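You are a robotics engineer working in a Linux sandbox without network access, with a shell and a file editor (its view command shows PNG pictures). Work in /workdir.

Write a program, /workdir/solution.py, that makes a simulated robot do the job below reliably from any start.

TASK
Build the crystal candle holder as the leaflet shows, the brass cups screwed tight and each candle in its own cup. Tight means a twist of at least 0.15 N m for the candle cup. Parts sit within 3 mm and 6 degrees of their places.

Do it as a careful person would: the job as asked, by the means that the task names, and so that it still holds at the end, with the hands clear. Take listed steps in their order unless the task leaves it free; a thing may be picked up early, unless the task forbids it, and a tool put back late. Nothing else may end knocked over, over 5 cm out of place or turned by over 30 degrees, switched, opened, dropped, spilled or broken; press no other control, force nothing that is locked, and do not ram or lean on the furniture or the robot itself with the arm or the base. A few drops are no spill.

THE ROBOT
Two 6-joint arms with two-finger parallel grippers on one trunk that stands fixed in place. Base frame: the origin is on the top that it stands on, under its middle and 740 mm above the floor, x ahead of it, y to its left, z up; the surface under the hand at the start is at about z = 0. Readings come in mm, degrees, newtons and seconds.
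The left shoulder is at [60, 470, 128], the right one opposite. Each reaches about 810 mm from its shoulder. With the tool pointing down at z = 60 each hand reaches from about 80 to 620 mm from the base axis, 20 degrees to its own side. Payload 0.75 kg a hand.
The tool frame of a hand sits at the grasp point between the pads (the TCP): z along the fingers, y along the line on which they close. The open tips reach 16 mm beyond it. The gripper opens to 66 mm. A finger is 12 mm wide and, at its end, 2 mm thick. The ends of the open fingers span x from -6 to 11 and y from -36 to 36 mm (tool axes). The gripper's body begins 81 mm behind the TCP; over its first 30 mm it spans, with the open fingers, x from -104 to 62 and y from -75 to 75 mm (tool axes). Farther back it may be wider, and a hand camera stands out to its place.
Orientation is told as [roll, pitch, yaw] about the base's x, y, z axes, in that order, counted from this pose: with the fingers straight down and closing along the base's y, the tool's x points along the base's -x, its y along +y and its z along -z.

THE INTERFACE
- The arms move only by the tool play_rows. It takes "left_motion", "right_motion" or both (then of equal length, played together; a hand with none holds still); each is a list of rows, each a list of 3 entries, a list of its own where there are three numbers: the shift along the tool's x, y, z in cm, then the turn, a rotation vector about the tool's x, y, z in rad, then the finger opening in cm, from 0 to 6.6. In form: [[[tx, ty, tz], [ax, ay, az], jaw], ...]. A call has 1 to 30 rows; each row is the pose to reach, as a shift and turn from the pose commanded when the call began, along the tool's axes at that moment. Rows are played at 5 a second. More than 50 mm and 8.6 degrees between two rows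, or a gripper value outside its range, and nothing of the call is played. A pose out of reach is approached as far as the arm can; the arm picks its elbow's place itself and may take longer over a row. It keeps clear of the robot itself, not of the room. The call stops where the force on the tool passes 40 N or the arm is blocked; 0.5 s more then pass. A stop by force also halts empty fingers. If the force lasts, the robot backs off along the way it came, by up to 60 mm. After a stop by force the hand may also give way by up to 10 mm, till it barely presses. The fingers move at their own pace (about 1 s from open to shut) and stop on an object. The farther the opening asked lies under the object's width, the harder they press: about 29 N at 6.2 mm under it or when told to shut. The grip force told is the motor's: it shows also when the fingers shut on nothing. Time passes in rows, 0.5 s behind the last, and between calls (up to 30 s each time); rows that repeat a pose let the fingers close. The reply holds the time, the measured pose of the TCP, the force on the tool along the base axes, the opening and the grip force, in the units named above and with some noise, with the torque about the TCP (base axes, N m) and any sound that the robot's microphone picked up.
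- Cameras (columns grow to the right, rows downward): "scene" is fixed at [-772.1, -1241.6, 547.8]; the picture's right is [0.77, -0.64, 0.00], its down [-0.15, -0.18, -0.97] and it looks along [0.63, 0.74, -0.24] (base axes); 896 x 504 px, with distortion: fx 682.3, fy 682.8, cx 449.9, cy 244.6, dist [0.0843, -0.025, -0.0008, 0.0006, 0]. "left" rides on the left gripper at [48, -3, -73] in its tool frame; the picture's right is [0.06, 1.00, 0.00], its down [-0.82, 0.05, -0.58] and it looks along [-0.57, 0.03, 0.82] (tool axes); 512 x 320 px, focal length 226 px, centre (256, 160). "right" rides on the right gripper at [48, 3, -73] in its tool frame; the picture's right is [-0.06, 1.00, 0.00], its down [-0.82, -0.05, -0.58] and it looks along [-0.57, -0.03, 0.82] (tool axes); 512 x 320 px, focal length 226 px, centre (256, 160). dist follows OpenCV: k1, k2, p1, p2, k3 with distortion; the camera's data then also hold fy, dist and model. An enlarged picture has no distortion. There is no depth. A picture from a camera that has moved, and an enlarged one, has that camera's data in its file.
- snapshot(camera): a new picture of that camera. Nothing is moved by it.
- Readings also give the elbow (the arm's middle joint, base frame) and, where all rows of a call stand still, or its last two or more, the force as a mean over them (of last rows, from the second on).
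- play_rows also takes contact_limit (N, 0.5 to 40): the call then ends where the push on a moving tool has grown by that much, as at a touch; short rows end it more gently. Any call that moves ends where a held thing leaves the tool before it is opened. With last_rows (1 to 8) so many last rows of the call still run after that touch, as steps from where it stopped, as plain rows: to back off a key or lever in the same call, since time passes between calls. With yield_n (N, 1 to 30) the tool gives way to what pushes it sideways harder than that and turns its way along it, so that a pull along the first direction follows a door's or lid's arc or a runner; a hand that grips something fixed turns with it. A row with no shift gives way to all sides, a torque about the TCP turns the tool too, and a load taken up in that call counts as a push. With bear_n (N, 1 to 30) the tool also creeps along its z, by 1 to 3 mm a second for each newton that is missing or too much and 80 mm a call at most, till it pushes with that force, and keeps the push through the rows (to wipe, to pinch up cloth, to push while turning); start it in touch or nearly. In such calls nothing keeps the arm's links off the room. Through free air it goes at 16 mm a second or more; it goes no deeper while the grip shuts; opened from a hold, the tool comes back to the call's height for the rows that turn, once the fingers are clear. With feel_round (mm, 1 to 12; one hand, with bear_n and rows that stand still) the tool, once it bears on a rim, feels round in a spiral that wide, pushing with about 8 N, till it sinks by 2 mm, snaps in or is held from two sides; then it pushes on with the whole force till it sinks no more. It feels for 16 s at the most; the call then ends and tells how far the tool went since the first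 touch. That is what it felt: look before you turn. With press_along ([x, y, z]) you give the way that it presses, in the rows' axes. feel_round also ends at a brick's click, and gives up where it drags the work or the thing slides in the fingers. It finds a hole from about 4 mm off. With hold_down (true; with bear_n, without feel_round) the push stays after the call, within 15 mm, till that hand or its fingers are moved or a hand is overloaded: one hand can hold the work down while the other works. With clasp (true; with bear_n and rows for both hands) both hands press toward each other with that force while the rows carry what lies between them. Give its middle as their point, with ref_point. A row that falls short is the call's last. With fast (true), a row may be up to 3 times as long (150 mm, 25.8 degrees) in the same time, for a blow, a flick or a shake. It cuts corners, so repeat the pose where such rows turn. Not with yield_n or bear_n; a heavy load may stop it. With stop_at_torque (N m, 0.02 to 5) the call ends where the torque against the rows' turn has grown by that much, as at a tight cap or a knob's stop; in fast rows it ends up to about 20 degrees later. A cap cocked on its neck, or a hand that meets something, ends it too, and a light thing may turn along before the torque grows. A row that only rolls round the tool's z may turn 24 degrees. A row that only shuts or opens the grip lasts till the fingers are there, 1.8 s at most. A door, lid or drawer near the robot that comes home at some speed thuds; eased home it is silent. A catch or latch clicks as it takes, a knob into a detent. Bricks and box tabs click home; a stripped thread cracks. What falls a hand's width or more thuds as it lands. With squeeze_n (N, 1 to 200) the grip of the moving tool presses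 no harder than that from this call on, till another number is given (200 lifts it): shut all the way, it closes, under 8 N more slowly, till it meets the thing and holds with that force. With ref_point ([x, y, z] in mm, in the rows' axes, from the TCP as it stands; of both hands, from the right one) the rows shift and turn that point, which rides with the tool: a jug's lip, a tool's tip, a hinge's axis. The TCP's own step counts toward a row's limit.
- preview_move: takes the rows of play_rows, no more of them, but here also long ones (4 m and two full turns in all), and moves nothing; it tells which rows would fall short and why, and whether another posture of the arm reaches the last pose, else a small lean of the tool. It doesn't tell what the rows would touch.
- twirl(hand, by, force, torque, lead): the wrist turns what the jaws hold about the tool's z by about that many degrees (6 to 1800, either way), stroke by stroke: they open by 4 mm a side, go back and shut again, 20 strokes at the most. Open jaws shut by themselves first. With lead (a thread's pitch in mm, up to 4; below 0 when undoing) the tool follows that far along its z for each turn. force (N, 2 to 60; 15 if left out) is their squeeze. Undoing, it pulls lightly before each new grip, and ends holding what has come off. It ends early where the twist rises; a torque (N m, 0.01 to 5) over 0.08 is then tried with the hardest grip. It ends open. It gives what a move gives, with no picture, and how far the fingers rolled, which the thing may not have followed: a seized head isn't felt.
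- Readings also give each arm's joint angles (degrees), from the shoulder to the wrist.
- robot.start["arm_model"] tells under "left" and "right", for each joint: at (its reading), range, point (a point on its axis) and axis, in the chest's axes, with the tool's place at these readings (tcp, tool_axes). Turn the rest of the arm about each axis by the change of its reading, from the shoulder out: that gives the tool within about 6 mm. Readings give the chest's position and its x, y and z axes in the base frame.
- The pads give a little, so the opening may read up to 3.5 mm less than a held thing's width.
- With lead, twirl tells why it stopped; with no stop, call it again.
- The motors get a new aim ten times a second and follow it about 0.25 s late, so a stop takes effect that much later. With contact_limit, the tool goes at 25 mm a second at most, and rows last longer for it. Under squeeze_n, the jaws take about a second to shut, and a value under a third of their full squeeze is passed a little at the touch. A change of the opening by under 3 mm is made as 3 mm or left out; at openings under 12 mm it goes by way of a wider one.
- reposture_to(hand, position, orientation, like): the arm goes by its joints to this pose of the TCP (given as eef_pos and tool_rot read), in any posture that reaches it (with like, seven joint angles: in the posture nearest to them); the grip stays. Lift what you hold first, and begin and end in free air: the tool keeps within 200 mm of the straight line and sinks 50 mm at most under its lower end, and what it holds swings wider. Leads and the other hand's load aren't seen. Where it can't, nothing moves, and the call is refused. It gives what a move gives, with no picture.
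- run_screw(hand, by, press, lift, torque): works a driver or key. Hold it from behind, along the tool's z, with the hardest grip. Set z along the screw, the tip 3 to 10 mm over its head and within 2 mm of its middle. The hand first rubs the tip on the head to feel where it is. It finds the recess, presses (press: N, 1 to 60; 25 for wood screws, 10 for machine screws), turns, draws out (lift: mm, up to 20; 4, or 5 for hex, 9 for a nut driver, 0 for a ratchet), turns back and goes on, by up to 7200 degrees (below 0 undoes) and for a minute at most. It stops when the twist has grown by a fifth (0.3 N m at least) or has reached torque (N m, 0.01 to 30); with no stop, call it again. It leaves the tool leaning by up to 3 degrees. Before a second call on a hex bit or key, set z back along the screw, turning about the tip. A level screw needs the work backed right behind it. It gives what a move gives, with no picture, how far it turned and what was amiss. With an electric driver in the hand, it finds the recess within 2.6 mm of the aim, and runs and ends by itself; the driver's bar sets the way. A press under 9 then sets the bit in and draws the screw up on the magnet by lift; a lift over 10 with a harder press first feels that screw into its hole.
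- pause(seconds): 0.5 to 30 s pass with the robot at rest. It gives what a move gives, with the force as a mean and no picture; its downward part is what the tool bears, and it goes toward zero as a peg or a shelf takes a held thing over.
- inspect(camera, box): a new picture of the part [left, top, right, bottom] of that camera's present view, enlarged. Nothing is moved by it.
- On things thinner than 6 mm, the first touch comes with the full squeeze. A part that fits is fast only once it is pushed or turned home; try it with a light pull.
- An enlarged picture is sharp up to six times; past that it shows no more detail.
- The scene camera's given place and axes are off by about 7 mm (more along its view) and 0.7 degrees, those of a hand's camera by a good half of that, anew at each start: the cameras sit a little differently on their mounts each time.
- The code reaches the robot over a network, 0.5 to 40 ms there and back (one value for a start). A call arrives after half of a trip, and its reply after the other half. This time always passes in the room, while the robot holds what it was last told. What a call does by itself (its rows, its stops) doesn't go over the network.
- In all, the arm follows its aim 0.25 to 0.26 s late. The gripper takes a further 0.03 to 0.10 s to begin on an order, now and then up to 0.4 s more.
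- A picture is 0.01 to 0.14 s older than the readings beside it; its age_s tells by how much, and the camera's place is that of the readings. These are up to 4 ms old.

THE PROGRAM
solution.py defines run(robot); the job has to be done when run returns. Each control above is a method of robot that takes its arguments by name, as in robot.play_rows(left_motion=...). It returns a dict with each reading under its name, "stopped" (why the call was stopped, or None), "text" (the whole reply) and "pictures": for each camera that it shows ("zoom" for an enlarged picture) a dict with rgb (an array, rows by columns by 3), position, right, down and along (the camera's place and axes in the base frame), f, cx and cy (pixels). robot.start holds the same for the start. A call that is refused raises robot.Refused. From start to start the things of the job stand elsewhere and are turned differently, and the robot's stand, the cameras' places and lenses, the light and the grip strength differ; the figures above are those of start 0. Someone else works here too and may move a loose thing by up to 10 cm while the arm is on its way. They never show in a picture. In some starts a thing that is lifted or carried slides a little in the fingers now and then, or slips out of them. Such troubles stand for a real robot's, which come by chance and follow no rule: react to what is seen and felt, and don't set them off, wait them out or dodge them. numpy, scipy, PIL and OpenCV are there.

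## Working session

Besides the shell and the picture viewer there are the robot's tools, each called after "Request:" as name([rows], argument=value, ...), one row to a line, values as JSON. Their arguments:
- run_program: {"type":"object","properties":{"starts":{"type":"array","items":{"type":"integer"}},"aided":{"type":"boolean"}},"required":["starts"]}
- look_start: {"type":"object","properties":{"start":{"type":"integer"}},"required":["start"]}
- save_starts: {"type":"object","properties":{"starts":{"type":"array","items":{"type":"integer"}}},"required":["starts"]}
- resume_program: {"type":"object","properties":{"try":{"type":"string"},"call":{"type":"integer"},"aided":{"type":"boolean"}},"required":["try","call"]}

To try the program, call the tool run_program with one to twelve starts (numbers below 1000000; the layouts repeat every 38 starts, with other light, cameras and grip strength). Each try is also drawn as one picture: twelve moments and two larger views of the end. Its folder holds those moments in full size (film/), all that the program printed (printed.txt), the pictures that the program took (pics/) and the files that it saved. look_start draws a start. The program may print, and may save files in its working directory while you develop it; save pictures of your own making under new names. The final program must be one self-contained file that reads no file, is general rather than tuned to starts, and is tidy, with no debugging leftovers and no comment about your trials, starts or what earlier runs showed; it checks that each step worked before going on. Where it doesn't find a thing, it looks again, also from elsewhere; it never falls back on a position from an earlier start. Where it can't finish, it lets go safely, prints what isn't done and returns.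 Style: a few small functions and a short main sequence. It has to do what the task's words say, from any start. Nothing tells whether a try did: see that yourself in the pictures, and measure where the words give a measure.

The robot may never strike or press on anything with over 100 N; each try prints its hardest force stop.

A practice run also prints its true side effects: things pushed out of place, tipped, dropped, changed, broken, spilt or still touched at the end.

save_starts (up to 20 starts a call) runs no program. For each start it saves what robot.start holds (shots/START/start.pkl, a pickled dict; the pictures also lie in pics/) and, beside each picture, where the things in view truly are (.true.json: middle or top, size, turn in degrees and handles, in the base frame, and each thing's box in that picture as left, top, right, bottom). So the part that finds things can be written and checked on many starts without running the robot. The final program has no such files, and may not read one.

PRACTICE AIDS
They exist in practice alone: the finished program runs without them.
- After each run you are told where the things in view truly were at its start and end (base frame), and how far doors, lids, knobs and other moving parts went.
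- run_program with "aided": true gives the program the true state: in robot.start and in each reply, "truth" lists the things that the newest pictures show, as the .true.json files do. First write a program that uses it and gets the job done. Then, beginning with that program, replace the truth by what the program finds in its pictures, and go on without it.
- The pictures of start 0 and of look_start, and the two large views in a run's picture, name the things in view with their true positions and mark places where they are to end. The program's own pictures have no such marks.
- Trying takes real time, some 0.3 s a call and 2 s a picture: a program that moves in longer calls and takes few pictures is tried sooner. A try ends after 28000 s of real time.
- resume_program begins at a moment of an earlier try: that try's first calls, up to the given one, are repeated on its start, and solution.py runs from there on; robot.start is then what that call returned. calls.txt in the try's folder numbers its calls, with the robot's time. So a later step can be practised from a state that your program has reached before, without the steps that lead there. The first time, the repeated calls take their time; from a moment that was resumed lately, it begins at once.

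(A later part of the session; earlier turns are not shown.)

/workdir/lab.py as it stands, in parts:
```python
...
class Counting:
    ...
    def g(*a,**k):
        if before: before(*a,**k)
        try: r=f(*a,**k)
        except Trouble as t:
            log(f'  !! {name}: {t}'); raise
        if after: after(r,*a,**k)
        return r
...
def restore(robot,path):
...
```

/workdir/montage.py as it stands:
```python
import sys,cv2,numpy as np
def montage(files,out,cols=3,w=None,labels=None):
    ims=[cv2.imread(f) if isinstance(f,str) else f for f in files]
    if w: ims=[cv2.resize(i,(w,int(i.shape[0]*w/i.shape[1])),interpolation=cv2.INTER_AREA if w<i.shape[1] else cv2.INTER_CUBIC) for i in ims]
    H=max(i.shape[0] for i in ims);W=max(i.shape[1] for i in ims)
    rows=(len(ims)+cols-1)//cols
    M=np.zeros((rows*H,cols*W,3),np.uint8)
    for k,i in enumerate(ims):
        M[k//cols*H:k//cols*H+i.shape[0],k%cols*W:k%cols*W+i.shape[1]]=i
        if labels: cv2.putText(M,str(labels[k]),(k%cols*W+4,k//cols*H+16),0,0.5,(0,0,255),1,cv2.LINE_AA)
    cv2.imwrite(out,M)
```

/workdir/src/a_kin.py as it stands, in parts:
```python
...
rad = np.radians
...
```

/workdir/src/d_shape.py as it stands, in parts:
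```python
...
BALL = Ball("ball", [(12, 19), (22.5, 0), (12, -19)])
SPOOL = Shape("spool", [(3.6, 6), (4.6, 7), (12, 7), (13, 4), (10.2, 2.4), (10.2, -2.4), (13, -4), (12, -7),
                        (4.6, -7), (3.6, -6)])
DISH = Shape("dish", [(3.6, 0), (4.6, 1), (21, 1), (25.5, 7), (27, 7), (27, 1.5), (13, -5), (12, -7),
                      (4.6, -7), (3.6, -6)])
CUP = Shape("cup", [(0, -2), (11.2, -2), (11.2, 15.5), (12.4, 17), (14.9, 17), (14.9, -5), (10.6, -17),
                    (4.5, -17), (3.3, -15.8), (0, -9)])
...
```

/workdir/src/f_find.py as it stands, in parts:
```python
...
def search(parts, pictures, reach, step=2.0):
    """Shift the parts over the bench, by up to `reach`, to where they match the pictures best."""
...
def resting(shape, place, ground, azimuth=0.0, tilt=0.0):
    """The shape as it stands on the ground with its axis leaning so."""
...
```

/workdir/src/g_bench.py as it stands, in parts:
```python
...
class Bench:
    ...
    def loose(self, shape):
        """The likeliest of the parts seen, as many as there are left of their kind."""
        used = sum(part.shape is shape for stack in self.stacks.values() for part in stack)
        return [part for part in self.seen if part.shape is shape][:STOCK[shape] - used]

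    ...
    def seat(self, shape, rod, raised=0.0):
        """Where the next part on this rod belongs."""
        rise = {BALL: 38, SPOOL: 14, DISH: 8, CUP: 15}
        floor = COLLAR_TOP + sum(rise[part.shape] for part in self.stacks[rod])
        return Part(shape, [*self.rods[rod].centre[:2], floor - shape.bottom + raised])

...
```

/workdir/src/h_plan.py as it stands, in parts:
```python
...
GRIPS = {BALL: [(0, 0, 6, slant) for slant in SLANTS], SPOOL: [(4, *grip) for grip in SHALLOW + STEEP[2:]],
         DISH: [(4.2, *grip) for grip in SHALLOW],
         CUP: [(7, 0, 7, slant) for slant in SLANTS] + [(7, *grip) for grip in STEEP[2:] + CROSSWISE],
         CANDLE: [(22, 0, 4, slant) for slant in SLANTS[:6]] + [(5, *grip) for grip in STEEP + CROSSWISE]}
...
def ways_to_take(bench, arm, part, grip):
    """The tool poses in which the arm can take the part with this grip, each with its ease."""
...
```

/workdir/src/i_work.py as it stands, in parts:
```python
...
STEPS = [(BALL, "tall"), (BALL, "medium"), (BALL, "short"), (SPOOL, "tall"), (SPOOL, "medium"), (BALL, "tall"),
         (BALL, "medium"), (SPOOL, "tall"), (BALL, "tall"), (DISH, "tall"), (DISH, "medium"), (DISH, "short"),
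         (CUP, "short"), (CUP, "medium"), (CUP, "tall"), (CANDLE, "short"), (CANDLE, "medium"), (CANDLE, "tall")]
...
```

Request:
run_program(starts=[219,220,222,223,224,225])

```text
start 219: the program ran to its end; ended at 1361 s after 1707 calls; force stops 0; side effects: none; picture: runs/038_start219/film.png
truly, at the start (base frame, mm): crystal ball middle [368.0, 399.0, 19.0], turned 53.0 degrees; spool spacer middle [262.0, 106.0, 16.0], turned -162.0 degrees; crystal ball middle [65.0, 300.0, 19.0], turned 15.0 degrees; drip dish middle [54.0, -117.0, 7.0], turned -117.0 degrees; green candle middle [220.0, -57.0, 59.0], turned -90.0 degrees; crystal ball middle [208.0, 375.0, 19.0], turned -121.0 degrees; spool spacer middle [292.0, 219.0, 16.0], turned -173.0 degrees; crystal ball middle [97.0, 172.0, 19.0], turned 162.0 degrees; spool spacer middle [422.0, 69.0, 16.0], turned -172.0 degrees; crystal ball middle [406.0, 314.0, 28.0], turned -33.0 degrees; drip dish middle [315.0, -180.0, 16.0], turned -90.0 degrees; cream candle middle [220.0, -102.0, 59.0], turned -90.0 degrees; crystal ball middle [139.0, 288.0, 19.0], turned -173.0 degrees; drip dish middle [464.0, -344.0, 7.0], turned -126.0 degrees; pink candle middle [220.0, -12.0, 59.0], turned -90.0 degrees; candle cup middle [99.0, -272.0, 17.0], turned 44.0 degrees
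truly, at the end (base frame, mm): crystal ball middle [350.0, 126.0, 62.0], turned -53.0 degrees; spool spacer middle [351.0, 125.0, 88.0], turned 47.0 degrees; crystal ball middle [349.0, 26.0, 114.0], turned -15.0 degrees; drip dish middle [54.0, -117.0, 7.0], turned -117.0 degrees; green candle middle [220.0, -57.0, 59.0], turned -90.0 degrees; crystal ball middle [208.0, 375.0, 19.0], turned -121.0 degrees; spool spacer middle [350.0, 25.0, 88.0], turned -23.0 degrees; crystal ball middle [350.0, -74.0, 62.0], turned 162.0 degrees; spool spacer middle [422.0, 69.0, 16.0], turned -172.0 degrees; crystal ball middle [350.0, 25.0, 62.0], turned -78.0 degrees; drip dish middle [315.0, -180.0, 16.0], turned -90.0 degrees; cream candle middle [220.0, -102.0, 59.0], turned -90.0 degrees; crystal ball middle [350.0, 125.0, 114.0], turned 157.0 degrees; drip dish middle [464.0, -344.0, 7.0], turned -126.0 degrees; pink candle middle [220.0, -12.0, 59.0], turned -90.0 degrees; candle cup middle [99.0, -272.0, 17.0], turned 44.0 degrees
a ball is not where it was seen
no spool is within reach
no spool is within reach
no spool is within reach
no spool is within reach
no spool is within reach
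no spool is within reach
the spool could not be put on the tall rod
Not done: spool on the tall rod, ball on the tall rod, dish on the tall rod, dish on the medium rod, dish on the short rod, cup on the short rod, cup on the medium rod, cup on the tall rod, candle on the short rod, candle on the medium rod, candle on the tall rod

start 220: the program ran to its end; ended at 1364 s after 1268 calls; force stops 0; side effects: none; picture: runs/038_start220/film.png
truly, at the start (base frame, mm): crystal ball middle [131.0, 304.0, 28.0], turned -148.0 degrees; spool spacer middle [56.0, 69.0, 7.0], turned 68.0 degrees; crystal ball middle [127.0, 226.0, 28.0], turned -163.0 degrees; drip dish middle [188.0, -250.0, 16.0], turned -123.0 degrees; green candle middle [170.0, -57.0, 59.0], turned -90.0 degrees; crystal ball middle [224.0, 435.0, 19.0], turned -157.0 degrees; spool spacer middle [109.0, -142.0, 7.0], turned 99.0 degrees; crystal ball middle [210.0, 126.0, 28.0], turned -123.0 degrees; spool spacer middle [318.0, 300.0, 16.0], turned 75.0 degrees; crystal ball middle [376.0, 309.0, 28.0], turned 170.0 degrees; drip dish middle [89.0, -240.0, 7.0], turned -78.0 degrees; cream candle middle [170.0, -102.0, 59.0], turned -90.0 degrees; crystal ball middle [268.0, 215.0, 28.0], turned 13.0 degrees; drip dish middle [350.0, -180.0, 16.0], turned -90.0 degrees; pink candle middle [170.0, -12.0, 59.0], turned -90.0 degrees; candle cup middle [460.0, -262.0, 17.0], turned -35.0 degrees
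truly, at the end (base frame, mm): crystal ball middle [302.0, 126.0, 114.0], turned 151.0 degrees; crystal ball middle [301.0, -75.0, 62.0], turned 121.0 degrees; drip dish middle [301.0, 125.0, 140.0], turned 132.0 degrees; green candle middle [301.0, 125.0, 201.0], turned 15.0 degrees; crystal ball middle [301.0, 25.0, 166.0], turned -35.0 degrees; crystal ball middle [302.0, 125.0, 62.0], turned -152.0 degrees; crystal ball middle [301.0, 25.0, 62.0], turned -86.0 degrees; drip dish middle [301.0, 25.0, 192.0], turned -34.0 degrees; cream candle middle [301.0, 25.0, 253.0], turned 30.0 degrees; crystal ball middle [301.0, 25.0, 114.0], turned 73.0 degrees; drip dish middle [301.0, -74.0, 88.0], turned -140.0 degrees; pink candle middle [300.0, -74.0, 149.0], turned 165.0 degrees; candle cup middle [301.0, 26.0, 210.0], turned 14.0 degrees; candle cup middle [301.0, -74.0, 106.0], turned -111.0 degrees; candle cup middle [301.0, 126.0, 158.0], turned -84.0 degrees
the left hand has missed the ball

start 222: the program ran to its end; ended at 1332 s after 1218 calls; force stops 0; side effects: none; picture: runs/038_start222/film.png
truly, at the start (base frame, mm): crystal ball middle [272.0, 415.0, 19.0], turned 16.0 degrees; spool spacer middle [325.0, -190.0, 16.0], turned 13.0 degrees; crystal ball middle [307.0, 332.0, 28.0], turned 130.0 degrees; drip dish middle [262.0, -262.0, 16.0], turned -75.0 degrees; green candle middle [220.0, -57.0, 59.0], turned -90.0 degrees; crystal ball middle [74.0, 169.0, 19.0], turned -4.0 degrees; spool spacer middle [228.0, 303.0, 16.0], turned -162.0 degrees; spool spacer middle [222.0, 216.0, 16.0], turned -130.0 degrees; crystal ball middle [462.0, 377.0, 19.0], turned 144.0 degrees; drip dish middle [179.0, -274.0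, 16.0], turned 40.0 degrees; cream candle middle [220.0, -102.0, 59.0], turned -90.0 degrees; crystal ball middle [219.0, 122.0, 28.0], turned -20.0 degrees; drip dish middle [387.0, -213.0, 16.0], turned -2.0 degrees; pink candle middle [220.0, -12.0, 59.0], turned -90.0 degrees; candle cup middle [115.0, -62.0, 17.0], turned 147.0 degrees; candle cup middle [526.0, -155.0, 17.0], turned 77.0 degrees
truly, at the end (base frame, mm): crystal ball middle [351.0, 26.0, 166.0], turned 150.0 degrees; spool spacer middle [351.0, 26.0, 140.0], turned -137.0 degrees; crystal ball middle [351.0, 125.0, 62.0], turned 25.0 degrees; drip dish middle [351.0, 125.0, 140.0], turned -39.0 degrees; green candle middle [351.0, 126.0, 201.0], turned 15.0 degrees; crystal ball middle [351.0, 25.0, 114.0], turned 146.0 degrees; spool spacer middle [351.0, 26.0, 88.0], turned -29.0 degrees; crystal ball middle [351.0, 125.0, 114.0], turned 166.0 degrees; spool spacer middle [351.0, 126.0, 88.0], turned 141.0 degrees; crystal ball middle [351.0, 25.0, 62.0], turned 165.0 degrees; drip dish middle [351.0, 25.0, 192.0], turned 106.0 degrees; cream candle middle [351.0, 26.0, 253.0], turned 16.0 degrees; crystal ball middle [351.0, -75.0, 62.0], turned -94.0 degrees; drip dish middle [351.0, -75.0, 88.0], turned -138.0 degrees; pink candle middle [351.0, -75.0, 149.0], turned 165.0 degrees; candle cup middle [351.0, 125.0, 158.0], turned -112.0 degrees
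a ball is not where it was seen

start 223: the program ran to its end; ended at 1594 s after 1540 calls; force stops 0; side effects: none; picture: runs/038_start223/film.png
truly, at the start (base frame, mm): crystal ball middle [71.0, 269.0, 19.0], turned -85.0 degrees; spool spacer middle [119.0, -9.0, 7.0], turned 105.0 degrees; crystal ball middle [350.0, 270.0, 28.0], turned 17.0 degrees; drip dish middle [318.0, -206.0, 16.0], turned -72.0 degrees; green candle middle [270.0, -7.0, 59.0], turned -90.0 degrees; crystal ball middle [549.0, 432.0, 19.0], turned -137.0 degrees; spool spacer middle [304.0, 146.0, 16.0], turned -152.0 degrees; crystal ball middle [103.0, 144.0, 19.0], turned -39.0 degrees; spool spacer middle [285.0, 444.0, 7.0], turned 162.0 degrees; crystal ball middle [183.0, 369.0, 19.0], turned 113.0 degrees; drip dish middle [365.0, -130.0, 16.0], turned -90.0 degrees; cream candle middle [270.0, -52.0, 59.0], turned -90.0 degrees; crystal ball middle [404.0, 442.0, 19.0], turned 66.0 degrees; drip dish middle [450.0, -130.0, 16.0], turned -90.0 degrees; pink candle middle [270.0, 38.0, 59.0], turned -90.0 degrees; candle cup middle [250.0, -195.0, 26.0], turned 103.0 degrees
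truly, at the end (base frame, mm): crystal ball middle [400.0, 176.0, 114.0], turned -100.0 degrees; crystal ball middle [399.0, 77.0, 114.0], turned -13.0 degrees; drip dish middle [399.0, 76.0, 192.0], turned -85.0 degrees; green candle middle [399.0, 176.0, 201.0], turned 15.0 degrees; crystal ball middle [399.0, 76.0, 62.0], turned -122.0 degrees; spool spacer middle [399.0, 76.0, 88.0], turned -152.0 degrees; crystal ball middle [399.0, -23.0, 62.0], turned -145.0 degrees; spool spacer middle [400.0, 176.0, 88.0], turned -164.0 degrees; crystal ball middle [400.0, 76.0, 166.0], turned -38.0 degrees; drip dish middle [400.0, 177.0, 140.0], turned -30.0 degrees; cream candle middle [400.0, 76.0, 253.0], turned -100.0 degrees; crystal ball middle [400.0, 176.0, 62.0], turned -54.0 degrees; drip dish middle [399.0, -23.0, 88.0], turned -75.0 degrees; pink candle middle [400.0, -24.0, 149.0], turned -90.0 degrees; candle cup middle [399.0, -24.0, 106.0], turned -154.0 degrees; candle cup middle [400.0, 176.0, 158.0], turned 173.0 degrees
a spool is not where it was seen
no ball is within reach

start 224: the program ran to its end; ended at 1278 s after 1074 calls; force stops 0; side effects: none; picture: runs/038_start224/film.png
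truly, at the start (base frame, mm): crystal ball middle [285.0, 422.0, 19.0], turned -9.0 degrees; spool spacer middle [321.0, 187.0, 16.0], turned 65.0 degrees; crystal ball middle [555.0, 339.0, 19.0], turned -1.0 degrees; drip dish middle [280.0, -130.0, 16.0], turned -90.0 degrees; green candle middle [270.0, -7.0, 59.0], turned -90.0 degrees; crystal ball middle [394.0, 486.0, 19.0], turned 107.0 degrees; crystal ball middle [452.0, 292.0, 28.0], turned 77.0 degrees; spool spacer middle [162.0, 152.0, 7.0], turned -137.0 degrees; crystal ball middle [315.0, 103.0, 28.0], turned -11.0 degrees; drip dish middle [123.0, -174.0, 7.0], turned -96.0 degrees; cream candle middle [270.0, -52.0, 59.0], turned -90.0 degrees; crystal ball middle [129.0, 227.0, 19.0], turned 81.0 degrees; drip dish middle [437.0, -137.0, 16.0], turned 118.0 degrees; pink candle middle [270.0, 38.0, 59.0], turned -90.0 degrees; candle cup middle [119.0, 19.0, 17.0], turned -1.0 degrees; candle cup middle [365.0, -166.0, 26.0], turned -173.0 degrees
truly, at the end (base frame, mm): crystal ball middle [401.0, -25.0, 62.0], turned 112.0 degrees; crystal ball middle [400.0, 76.0, 62.0], turned 63.0 degrees; drip dish middle [400.0, 75.0, 192.0], turned -165.0 degrees; green candle middle [401.0, 175.0, 201.0], turned 15.0 degrees; crystal ball middle [400.0, 76.0, 114.0], turned 32.0 degrees; crystal ball middle [401.0, 176.0, 62.0], turned 151.0 degrees; spool spacer middle [401.0, 175.0, 88.0], turned -48.0 degrees; drip dish middle [400.0, 175.0, 140.0], turned -6.0 degrees; cream candle middle [400.0, 75.0, 253.0], turned -105.0 degrees; crystal ball middle [400.0, 175.0, 114.0], turned 64.0 degrees; drip dish middle [400.0, -24.0, 88.0], turned -107.0 degrees; candle cup middle [401.0, 175.0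, 158.0], turned -169.0 degrees; candle cup middle [401.0, -25.0, 106.0], turned -85.0 degrees; candle cup middle [401.0, 75.0, 210.0], turned -25.0 degrees

start 225: the program ran to its end; ended at 1295 s after 1098 calls; force stops 0; side effects: none; picture: runs/038_start225/film.png
truly, at the start (base frame, mm): crystal ball middle [126.0, 272.0, 19.0], turned -105.0 degrees; spool spacer middle [139.0, 352.0, 7.0], turned 109.0 degrees; crystal ball middle [115.0, 86.0, 19.0], turned -18.0 degrees; drip dish middle [156.0, -240.0, 7.0], turned -43.0 degrees; green candle middle [270.0, -7.0, 59.0], turned -90.0 degrees; crystal ball middle [522.0, 465.0, 19.0], turned 27.0 degrees; spool spacer middle [273.0, 264.0, 16.0], turned 116.0 degrees; crystal ball middle [435.0, 454.0, 19.0], turned -144.0 degrees; spool spacer middle [504.0, 355.0, 12.0], turned 75.0 degrees; crystal ball middle [341.0, 362.0, 28.0], turned 4.0 degrees; drip dish middle [152.0, -109.0, 7.0], turned -141.0 degrees; cream candle middle [270.0, -52.0, 59.0], turned -90.0 degrees; crystal ball middle [446.0, 315.0, 28.0], turned 99.0 degrees; drip dish middle [366.0, -207.0, 16.0], turned 100.0 degrees; pink candle middle [270.0, 38.0, 59.0], turned -90.0 degrees; candle cup middle [296.0, -113.0, 26.0], turned 11.0 degrees
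truly, at the end (base frame, mm): crystal ball middle [401.0, 75.0, 166.0], turned -120.0 degrees; spool spacer middle [402.0, 74.0, 140.0], turned -85.0 degrees; crystal ball middle [401.0, -26.0, 62.0], turned -152.0 degrees; drip dish middle [402.0, 175.0, 140.0], turned 32.0 degrees; green candle middle [401.0, 175.0, 201.0], turned 15.0 degrees; crystal ball middle [402.0, 174.0, 114.0], turned 12.0 degrees; spool spacer middle [402.0, 175.0, 88.0], turned 86.0 degrees; crystal ball middle [402.0, 175.0, 62.0], turned -157.0 degrees; spool spacer middle [402.0, 75.0, 88.0], turned 72.0 degrees; crystal ball middle [402.0, 75.0, 62.0], turned -56.0 degrees; drip dish middle [402.0, 75.0, 192.0], turned -21.0 degrees; cream candle middle [401.0, 75.0, 253.0], turned -105.0 degrees; crystal ball middle [401.0, 74.0, 114.0], turned 174.0 degrees; drip dish middle [402.0, -25.0, 88.0], turned -107.0 degrees; pink candle middle [401.0, -25.0, 149.0], turned -90.0 degrees; candle cup middle [401.0, -25.0, 106.0], turned 36.0 degrees
```

View /workdir/runs/038_start219/film.png

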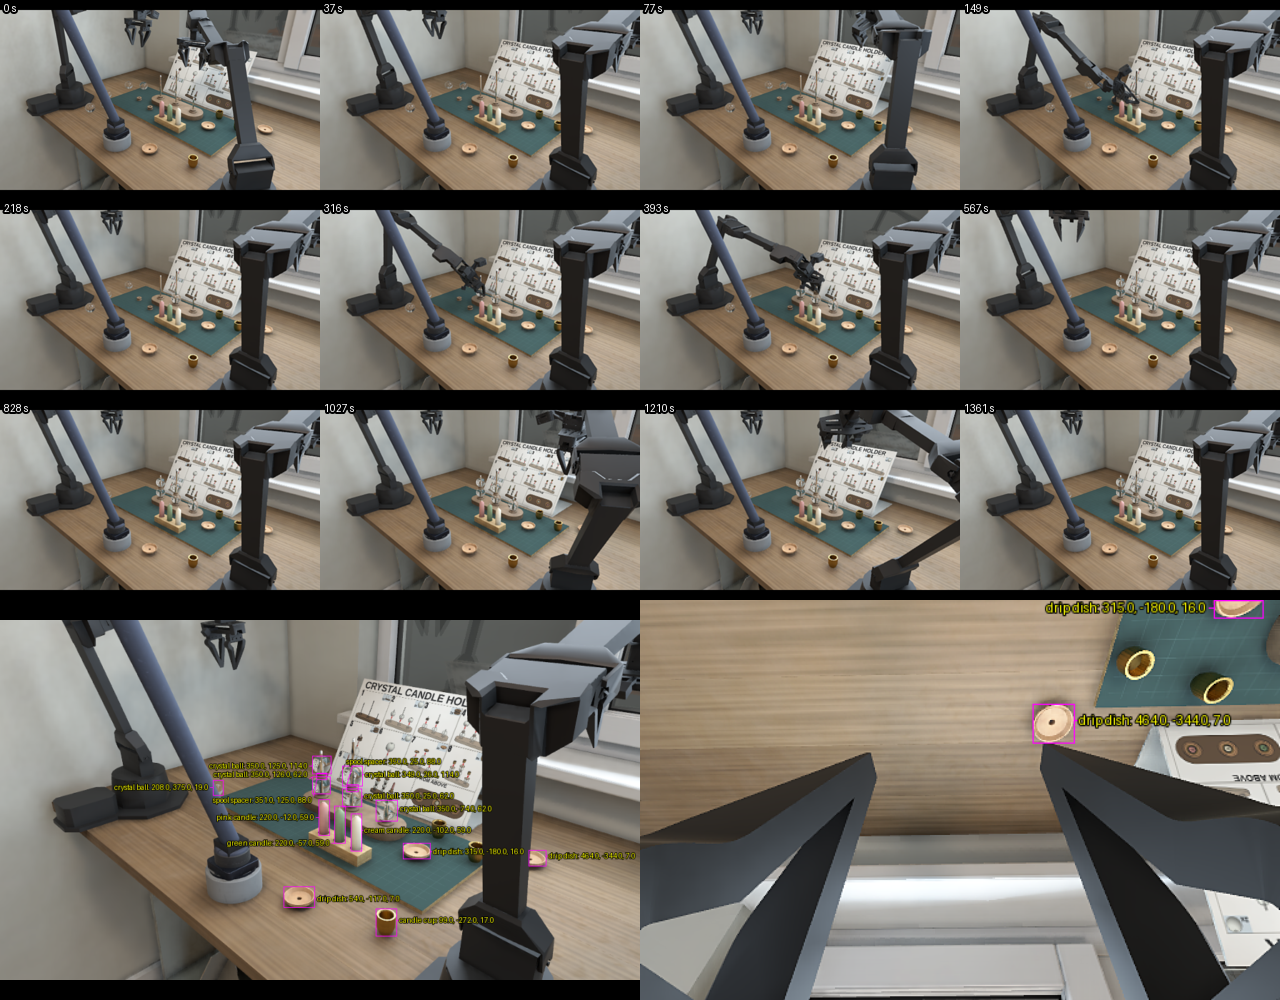

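```bash
cd /workdir; ls runs/038_start219 runs/038_start219/states; grep -v '^    ' runs/038_start219/log.txt | cut -c1-150 | grep -v 'in hand\|locate' | head -90
```

```text
runs/038_start219:
calls.txt
film
film.png
log.txt
looks
pics
printed.txt
solution.py
states
stock384.pkl
stock747.pkl
stock939.pkl
survey.pkl

runs/038_start219/states:
156.pkl
186.pkl
408.pkl
438.pkl
465.pkl
495.pkl
528.pkl
553.pkl
marks 1708
calibrate 0.998
marks 1765
calibrate 1.0
errors [[0.01349, 0.0068, -0.00055, -0.04549, 0.00383, 0.02618, 0.80221, 0.19271, 0.55695, -6.27472, -0.17037, 7.68361, -0.00875, -0.00083, -0.00048, 
  stock ball [405.7 313.8  28.3] ax [0. 0. 1.] s 0.42
  stock ball [367.8 399.   18.9] ax [0. 0. 1.] s 0.24
  stock ball [207.5 374.2  18.6] ax [0. 0. 1.] s 0.20
  stock ball [ 65.  299.2  18.7] ax [0. 0. 1.] s 0.18
  stock ball [138.9 287.8  18.5] ax [0. 0. 1.] s 0.16
  stock ball [ 96.8 171.   19. ] ax [0. 0. 1.] s 0.16
  stock spool [261.9 105.6  16.2] ax [0. 0. 1.] s 0.51
  stock spool [291.9 218.5  16.2] ax [0. 0. 1.] s 0.49
  stock spool [421.9  68.5  16.2] ax [0. 0. 1.] s 0.48
  stock dish [ 464.2 -344.     7. ] ax [0. 0. 1.] s 0.51
  stock dish [ 314.8 -180.3   16.2] ax [0. 0. 1.] s 0.45
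  stock dish [  53.2 -116.8    7. ] ax [0. 0. 1.] s 0.42
  stock cup [ 412.7 -168.3   26. ] ax [0. 0. 1.] s 0.47
  stock cup [ 382.7 -271.3   25.9] ax [0. 0. 1.] s 0.47
  stock cup [  98.3 -272.5   16.7] ax [0. 0. 1.] s 0.42
  stock green candle [219.8 -57.4  59.1] ax [0. 0. 1.] s 0.50
  stock cream candle [ 219.9 -102.5   59.4] ax [0. 0. 1.] s 0.50
  stock pink candle [219.8 -12.4  59.2] ax [0. 0. 1.] s 0.52
leaflet [ 120.    -12.   -201.74] 0.0
rods [array([349.97, 124.49, 149.74]), array([350.  ,  24.49, 201.74]), array([350.03, -75.51,  97.74])] candles {'green': array([219.81, -57.42,  59.
STEP ball tall call 156 real 149
  plan 0.67 left ball [405.7 313.8  28.3] ax [0. 0. 1.] s 0.42 slant 55 -> [350.   24.5  61.5]
  seat ball [349.9  24.   62.4] ax [-0.01  0.01  1.  ] s 0.36 off [-0.08 -0.51  0.87]
STEP ball medium call 186 real 193
  plan 0.87 left ball [ 96.8 171.   19. ] ax [0. 0. 1.] s 0.16 slant 35 -> [350.  124.5  61.5]
  !! take: a ball is not where it was seen
RECOVER
  holder [array([350.  , 124.61, 149.74]), array([350.06,  24.61, 201.74]), array([350.13, -75.39,  97.74])]
  seat ball [350.6 124.9  60.8] ax [ 0.02 -0.03  1.  ] s 0.06 off [ 0.58  0.27 -0.71]
  stock ball [367.6 399.3  19. ] ax [0. 0. 1.] s 0.21
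  stock ball [207.9 374.3  18.1] ax [0. 0. 1.] s 0.21
  stock ball [ 65.5 300.   19.4] ax [0. 0. 1.] s 0.17
  stock ball [139.2 288.1  18.8] ax [0. 0. 1.] s 0.15
  stock ball [ 55.4 113.6  18.7] ax [0. 0. 1.] s 0.13
  stock spool [291.9 218.5  16.2] ax [0. 0. 1.] s 0.50
  stock spool [261.9 105.6  16.1] ax [0. 0. 1.] s 0.50
  stock spool [422.   68.6  16.1] ax [0. 0. 1.] s 0.49
  stock dish [ 464.3 -344.3    7. ] ax [0. 0. 1.] s 0.46
  stock dish [ 314.9 -180.3   16. ] ax [0. 0. 1.] s 0.45
  stock dish [  53.3 -116.7    6.8] ax [0. 0. 1.] s 0.43
  stock cup [ 412.8 -168.5   25.8] ax [0. 0. 1.] s 0.49
  stock cup [  98.5 -272.3   16.7] ax [0. 0. 1.] s 0.45
  stock cup [ 382.8 -271.3   25.8] ax [0. 0. 1.] s 0.44
  stock green candle [219.8 -57.4  59.1] ax [0. 0. 1.] s 0.47
  stock cream candle [ 220.  -102.6   59.3] ax [0. 0. 1.] s 0.49
  stock pink candle [219.9 -12.4  59.2] ax [0. 0. 1.] s 0.50
  plan 0.81 left ball [367.6 399.3  19. ] ax [0. 0. 1.] s 0.21 slant 35 -> [350.  124.6  61.5]
  seat ball [351.5 125.2  60.9] ax [0.02 0.01 1.  ] s 0.31 off [ 1.49  0.57 -0.63]
STEP ball short call 408 real 344
  plan 0.79 right ball [ 55.4 113.6  18.7] ax [0. 0. 1.] s 0.13 slant 45 -> [350.1 -75.4  61.5]
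  seat ball [349.3 -74.9  61.7] ax [-0.  0.  1.] s 0.32 off [-0.82  0.52  0.17]
STEP spool tall call 438 real 370
  plan 0.65 left spool [291.9 218.5  16.2] ax [0. 0. 1.] s 0.50 slant 35 -> [350.1  24.6  87.5]
  seat spool [349.5  24.8  88.4] ax [-0.  0.  1.] s 0.46 off [-0.58  0.2   0.88]
STEP spool medium call 465 real 403
  plan 0.68 left spool [261.9 105.6  16.1] ax [0. 0. 1.] s 0.50 slant 15 -> [350.  124.6  87.5]
  seat spool [350.  124.3  88.4] ax [ 0.02 -0.01  1.  ] s 0.54 off [-0.01 -0.26  0.93]
STEP ball tall call 495 real 436
  plan 0.86 left ball [ 65.5 300.   19.4] ax [0. 0. 1.] s 0.17 slant 35 -> [350.1  24.6 113.5]
  seat ball [349.7  24.9 114.1] ax [0.04 0.06 1.  ] s 0.40 off [-0.38  0.28  0.62]
STEP ball medium call 528 real 468
  plan 0.99 left ball [139.2 288.1  18.8] ax [0. 0. 1.] s 0.15 slant 15 -> [350.  124.6 113.5]
  seat ball [350.2 124.2 113.9] ax [-0.01 -0.03  1.  ] s 0.32 off [ 0.16 -0.41  0.42]
STEP spool tall call 553 real 497
  !! choose: no spool is within reach
  !! choose: no spool is within reach
RECOVER
  holder [array([350.16, 124.94, 149.74]), array([350.07,  24.94, 201.74]), array([349.98, -75.06,  97.74])]
  seat spool [350.5  26.1 133.1] ax [0.06 0.01 1.  ] s 0.01 off [ 0.44  1.12 -6.36]
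  stock ball [208.  374.   18.9] ax [0. 0. 1.] s 0.16
  stock spool [422.   68.5  16. ] ax [0. 0. 1.] s 0.47
  stock dish [ 464.4 -344.2    6.9] ax [0. 0. 1.] s 0.47
  stock dish [  53.2 -117.     7. ] ax [0. 0. 1.] s 0.45
  stock dish [ 314.8 -180.3   16. ] ax [0. 0. 1.] s 0.45
  stock cup [ 412.8 -168.4   25.9] ax [0. 0. 1.] s 0.49
  stock cup [ 382.7 -271.3   25.9] ax [0. 0. 1.] s 0.45
  stock cup [  98.4 -272.5   16.4] ax [0. 0. 1.] s 0.43
  stock green candle [219.9 -57.5  59.1] ax [0. 0. 1.] s 0.45
  stock cream candle [ 220.  -102.5   59.3] ax [0. 0. 1.] s 0.49
  stock pink candle [219.9 -12.4  59.3] ax [0. 0. 1.] s 0.50
  !! choose: no spool is within reach
  !! choose: no spool is within reach
RECOVER
  holder [array([349.91, 124.85, 149.74]), array([350.04,  24.85, 201.74]), array([350.16, -75.15,  97.74])]
  seat spool [346.6  24.1 137.5] ax [-0.1 -0.   1. ] s 0.01 off [-3.39 -0.78 -2.  ]
```

```bash
cd /workdir && cat dev.py | head -40; cat > strip.py <<'EOF'
import sys,pickle,glob
exec(''.join(open(f).read() for f in sorted(glob.glob('/workdir/src/*.py')))+open('/workdir/lab.py').read())
log=lambda *a:None
class R: start={}; Refused=Exception
def load(run,call):
    return restore(R,open(f'runs/{run}/states/{call}.pkl','rb').read())
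def best(bench,arms,part):
    w=[(e,a.side[0],g[3]) for a in arms for g in GRIPS[part.shape] for e,T in ways_to_take(bench,a,part,g)]
    return max(w,default=(0,'-',0)),len(w)
if __name__=='__main__':
    for call in (156,438,553):
        bench,arms=load('038_start219',call)
        p=[p for p in bench.loose(SPOOL) if p.centre[0]>400][0]
        print(call,best(bench,arms,p))
EOF
time python strip.py
```

```text
import os;os.environ["OMP_NUM_THREADS"]=os.environ["OPENBLAS_NUM_THREADS"]="1"
import glob,pickle,time,sys,json
for _f in sorted(glob.glob('/workdir/src/*.py')): exec(compile(open(_f).read(),_f,'exec'))
from montage import montage
np.set_printoptions(precision=2,suppress=True,linewidth=200)
def load(name):
    def conv(o):
        if isinstance(o,dict) and 'PIC' in o:
            p=Picture.__new__(Picture); p.__dict__.update({k:(cv2.imdecode(v,-1) if k in('rgb','seamless') and v.ndim<3 and min(v.shape+(1,)*(v.ndim==1))==1 else v) for k,v in o['PIC'].items()}); p.__dict__.setdefault('seamless',np.ones(p.rgb.shape[:2],np.uint8)); return p
        if isinstance(o,(list,tuple)): return [conv(x) for x in o]
        if isinstance(o,dict): return {k:conv(v) for k,v in o.items()}
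        return o
    return conv(pickle.load(open(name,'rb')))
class FakeRobot: start={}
def fake(side,err=None):
    a=Arm(FakeRobot,side)
    if err is not None: a.error=err
    return a
def bgr(p): return p.rgb[...,::-1].copy()

def draw(p,parts,gamma=.7,fing=False):
    O=(255*(bgr(p)/255.)**gamma).astype(np.uint8)
    for part in parts:
        pts,_=part.contour(p.eye); ok=p.shows(pts)
        for (u,v),k in zip(p.project(pts),ok):
            if abs(u)<5000 and abs(v)<5000: cv2.circle(O,(int(u*16),int(v*16)),14,(0,0,255) if k else (255,0,0),-1,cv2.LINE_AA,4)
    if fing: cv2.drawContours(O,cv2.findContours(p.clear.astype(np.uint8),cv2.RETR_LIST,cv2.CHAIN_APPROX_NONE)[0],-1,(0,255,0))
    return O
def pp(p): return f'{p.shape.name} {p.centre} tilt {np.degrees(angle(p.axis,UP)):.1f} ax {p.axis} s {p.score:.2f}'
def survey_of(path):
    D=load(path); arms=[fake(s,D['err'][s].copy()) for s in('left','right')]
    pics=[p for s in('left','right') for p in D['V'][s]]
    return arms,pics
def truth_of(n):
    th={}
    for f in glob.glob(f'/workdir/shots/{n%38}/pics/*.true.json'):
        for t in json.load(open(f))['things']: th[(t['name'],tuple(t['centre']))]=t
    return list(th.values())
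def mosaic(pics,z=15):
    P=plan_points(z); best=np.zeros(P.shape[:2]); O=np.zeros(P.shape,np.uint8)
156 ((np.float64(0.6672802125992865), 'l', 0), 3)
438 ((np.float64(0.6648823645235107), 'l', 0), 3)
553 ((0, '-', 0), 0)
real	0m1.788s
user	0m1.825s
sys	0m0.056s
```

```bash
cd /workdir && cat > t2.py <<'EOF'
import glob,re,numpy as np
seen={}
for f in sorted(glob.glob('runs/*/log.txt')):
    n=int(f.split('start')[1].split('/')[0]); s=open(f).read()
    m=re.search(r'^rods \[array\(\[([^\]]*)\]\), array\(\[([^\]]*)\]',s,re.M)
    if not m: continue
    o=np.array([float(v) for v in m.group(2).split(',')])
    L=re.search(r'^leaflet \[([^\]]*)\]',s,re.M)
    st=re.findall(r'^  stock (ball|spool|dish|cup) \[([^\]]*)\]',s[:m.start()],re.M)
    P=[(k,np.array([float(v) for v in c.split()])[:2]-o[:2]) for k,c in st]
    seen[n%38]=(n,o[:2].round(),L and L.group(1),[(k,c.round().astype(int).tolist()) for k,c in P if c[0]>25 and abs(c[1])<250])
for k in sorted(seen): print(k,*seen[k])
EOF
python t2.py
```

```text
0 152 [355.  27.]  116.    36.  -201.8 [('ball', [28, 219])]
1 153 [347.  26.]  112.   -18.  -201.8 [('cup', [26, -236])]
2 40 [349.  74.] None [('ball', [38, 199]), ('dish', [50, -205])]
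3 117 [252.  28.] None [('spool', [109, 242])]
4 80 [399.  73.] None [('ball', [40, 222]), ('dish', [50, -205])]
5 157 [395.  72.]  128.    12.  -201.9 [('ball', [63, 189]), ('dish', [50, -205]), ('cup', [209, -242])]
6 158 [399.  74.]  120.     -6.   -201.77 []
7 159 [353.  25.]  136.    -90.   -201.76 [('ball', [47, 220]), ('ball', [230, 219]), ('dish', [50, -205])]
8 8 [344.  24.] None [('ball', [45, 210])]
9 199 [351.  23.]  140.     48.   -201.77 [('ball', [66, 187]), ('cup', [30, -218])]
10 124 [348.  21.] None [('cup', [46, -214])]
11 11 [352.  22.] None []
12 164 [256.  24.]  128.     -6.   -201.74 [('ball', [40, 205])]
13 51 [358.  24.] None []
14 14 [393.  73.] None [('ball', [46, 214]), ('ball', [185, 245]), ('dish', [50, -205])]
15 205 [351.  23.]  128.     42.   -201.77 [('cup', [168, -219])]
16 206 [353.  27.]  128.     42.   -201.79 [('dish', [50, -205]), ('cup', [187, -249])]
17 207 [352.  25.]  112.     18.   -201.85 [('ball', [52, 206]), ('dish', [49, -226])]
18 208 [399.  73.]  116.     30.   -201.71 [('cup', [169, -241])]
19 19 [250.  24.] None []
20 210 [356.  76.]  120.    -18.   -201.76 [('dish', [50, -205])]
21 211 [352.  25.]  132.     18.   -201.74 []
22 22 [404.  74.] None [('ball', [63, 203]), ('dish', [50, -205])]
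23 213 [346.  27.]  116.      0.   -201.78 [('ball', [31, 237])]
24 24 [352.  76.] None [('dish', [56, -208])]
25 215 [348.  26.]  128.    -18.   -201.83 [('ball', [57, 193]), ('dish', [40, -198])]
26 216 [352.  24.]  128.     60.   -201.76 [('dish', [139, -242])]
27 217 [344.  25.]  132.      6.   -201.83 [('ball', [43, 211])]
28 218 [404.  76.]  120.    -30.   -201.73 [('ball', [62, 235]), ('cup', [45, -226])]
29 219 [350.  24.]  120.    -12.   -201.74 [('spool', [72, 44]), ('cup', [63, -193])]
30 220 [301.  25.]  136.      0.   -201.78 [('dish', [50, -205])]
31 69 [299.  74.] None [('dish', [45, -188])]
32 222 [346.  24.]  124.     84.   -201.77 [('dish', [37, -238]), ('cup', [176, -180])]
33 223 [398.  73.]  140.     30.   -201.74 [('dish', [50, -205]), ('cup', [186, -225])]
34 224 [404.  74.]  116.    -18.   -201.82 [('ball', [52, 217]), ('dish', [37, -212])]
35 225 [397.  74.]  136.    -30.   -201.81 [('ball', [46, 240])]
```

```bash
cd /workdir && cat > t3.py <<'EOF'
exec(open('strip.py').read().split("if __name__")[0])
import copy
bench,arms=load('038_start219',156)
bench.seen=[];
def built(n):
    b=copy.copy(bench); b.stacks={k:[] for k in bench.rods}
    for s,r in STEPS[:n]: b.stacks[r].append(b.seat(s,r))
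    return b
o=bench.origin
for shape,ns in ((BALL,(0,8)),(SPOOL,(0,7)),(DISH,(0,11)),(CUP,(0,14))):
  for n in ns:
    b=built(n); print(shape.name,n)
    for dx in range(int(48+shape.radius+3),int(120-shape.radius),10):
        print(' ',dx,' '.join('%d'%min(9,np.ceil(10*best(b,arms,resting(shape,o[:2]+[dx,dy],9))[0][0])) for dy in range(-220,221,20)))
EOF
time python t3.py
```

```text
ball 0
  73 9 9 9 9 9 9 9 9 8 7 0 2 7 8 8 8 7 8 9 9 9 9 9
  83 9 9 9 9 9 9 9 9 9 9 7 5 8 9 9 9 9 9 9 9 9 9 9
  93 9 9 9 9 9 9 9 9 9 9 9 7 9 9 9 9 8 9 9 9 9 9 9
ball 8
  73 9 9 9 9 9 9 9 9 8 0 0 0 0 0 7 8 7 8 9 9 9 9 9
  83 9 9 9 9 9 9 9 9 7 0 0 2 4 4 7 7 7 7 9 9 9 9 9
  93 9 9 9 9 9 9 9 9 9 6 0 4 3 5 5 5 5 5 9 9 9 9 9
spool 0
  64 9 9 9 9 9 8 5 4 4 2 0 0 0 4 4 0 0 5 8 9 9 9 9
  74 9 9 9 9 9 9 8 8 7 6 0 3 5 7 7 6 6 6 9 9 9 9 9
  84 9 9 9 9 9 9 9 9 9 9 6 5 6 9 9 7 7 8 9 9 9 9 9
  94 9 9 9 9 9 9 9 9 9 8 8 6 9 8 8 9 7 9 9 9 9 9 9
  104 9 9 9 9 9 9 9 9 9 7 5 4 7 8 8 7 4 7 8 9 9 9 9
spool 7
  64 9 9 9 9 9 8 5 4 4 0 0 0 0 0 4 0 0 5 8 9 9 9 9
  74 9 9 9 9 9 9 8 8 7 2 0 3 3 4 5 6 6 6 8 9 9 9 9
  84 9 9 9 9 9 9 9 9 5 5 4 5 5 5 5 5 5 6 8 9 9 9 9
  94 9 9 9 9 9 9 9 8 8 6 5 3 5 5 5 5 5 6 8 8 9 9 9
  104 9 9 9 9 9 7 7 7 8 5 0 0 0 0 0 0 0 0 7 8 9 9 9
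dish 0
  78 9 9 9 9 9 9 9 9 7 7 4 0 5 7 7 6 6 6 8 9 9 9 9
  88 9 9 9 9 9 9 9 9 9 9 7 4 7 9 9 8 7 7 9 9 9 9 9
dish 11
  78 9 9 9 9 9 9 9 9 5 0 0 0 0 0 0 0 0 1 5 7 9 9 9
  88 9 9 9 9 9 9 9 8 4 0 0 0 0 0 0 0 0 2 5 7 9 9 9
cup 0
  65 9 9 9 9 9 9 9 9 9 0 0 0 7 9 9 7 6 8 9 9 9 9 9
  75 9 9 9 9 9 9 9 9 8 8 5 6 8 8 9 9 9 9 9 9 9 9 9
  85 9 9 9 9 9 9 9 9 9 9 8 9 9 9 9 9 9 9 9 9 9 9 9
  95 9 9 9 9 9 9 9 9 9 9 9 8 9 9 9 9 9 9 9 9 9 9 9
cup 14
  65 9 9 9 9 9 9 9 9 7 0 0 0 0 0 0 0 0 4 9 9 9 9 9
  75 9 9 9 9 9 9 9 8 5 2 5 6 4 0 5 5 8 9 9 9 9 9 9
  85 9 9 9 9 9 9 8 9 5 6 7 7 7 0 0 6 8 9 9 9 9 9 9
  95 9 9 9 9 9 9 7 6 6 7 7 6 7 7 7 6 7 7 8 9 9 9 9
real	4m19.474s
user	4m19.375s
sys	0m0.028s
```

```bash
cd /workdir && cat > t4.py <<'EOF'
exec(open('t3.py').read().split("for shape,ns")[0])
AZIMUTHS=rad(np.arange(0,360,5))
FINE=range(-30,56,5)
GR={SPOOL:[(4,np.clip(s/8,0,4.5),min(11,8.5+abs(s)/10),s) for s in FINE],BALL:[(0,0,6,s) for s in FINE],
    DISH:[(4.2,np.clip(s/8,0,4.5),min(11,8.5+abs(s)/10),s) for s in FINE],CUP:[(7,0,7,s) for s in FINE]}
cases=[(SPOOL,0,72,dy) for dy in(-20,0,20)]+[(SPOOL,7,72,44),(SPOOL,7,72,-20),(SPOOL,7,72,10),(SPOOL,7,100,20),(BALL,0,76,-15),(BALL,8,78,0),(BALL,8,83,-30),(DISH,0,82,0),(DISH,11,85,0),(DISH,11,85,60),(DISH,11,85,100),(CUP,14,70,40),(CUP,14,85,45)]
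k=int(sys.argv[1])
for shape,n,dx,dy in cases[k::2]:
    b=built(n); p=resting(shape,o[:2]+[dx,dy],9); t=time.time()
    w=sorted([(round(float(e),2),a.side[0],g[3],np.round(T[:3,2],2).tolist()) for a in arms for g in GR[shape] for e,T in ways_to_take(b,a,p,g)])[::-1]
    print(shape.name,n,dx,dy,len(w),w[:2],round(time.time()-t))
EOF
(OMP_NUM_THREADS=1 python t4.py 0 & OMP_NUM_THREADS=1 python t4.py 1; wait)
```

```text
spool 0 72 -20 6 [(0.37, 'r', -10, [0.17, 0.02, -0.98]), (0.33, 'r', -10, [0.17, 0.03, -0.98])] 2
spool 0 72 20 9 [(0.49, 'l', -10, [0.17, -0.02, -0.98]), (0.45, 'l', -5, [0.09, -0.02, -1.0])] 2
spool 7 72 -20 0 [] 2
spool 7 100 20 4 [(0.34, 'l', 10, [0.13, -0.11, -0.98]), (0.31, 'l', -30, [0.21, -0.45, -0.87])] 2
ball 8 78 0 2 [(0.12, 'l', -5, [0.07, 0.05, -1.0]), (0.07, 'l', 0, [0.0, 0.0, -1.0])] 2
dish 0 82 0 8 [(0.47, 'l', -10, [0.16, -0.06, -0.98]), (0.43, 'l', -15, [0.24, -0.09, -0.97])] 2
dish 11 85 60 0 [] 2
cup 14 70 40 0 [] 2
spool 0 72 0 0 [] 2
spool 7 72 44 13 [(0.45, 'l', 0, [0.0, 0.0, -1.0]), (0.43, 'l', 5, [-0.09, 0.01, -1.0])] 2
spool 7 72 10 1 [(0.12, 'l', 20, [-0.28, -0.2, -0.94])] 2
ball 0 76 -15 9 [(0.45, 'l', -10, [0.17, 0.03, -0.98]), (0.44, 'r', -10, [0.17, 0.04, -0.98])] 2
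ball 8 83 -30 4 [(0.46, 'r', -10, [0.17, 0.04, -0.98]), (0.3, 'r', -5, [0.08, 0.03, -1.0])] 2
dish 11 85 0 0 [] 2
dish 11 85 100 0 [] 2
cup 14 85 45 7 [(0.55, 'l', -5, [0.01, -0.09, -1.0]), (0.52, 'l', 0, [0.0, 0.0, -1.0])] 2
```

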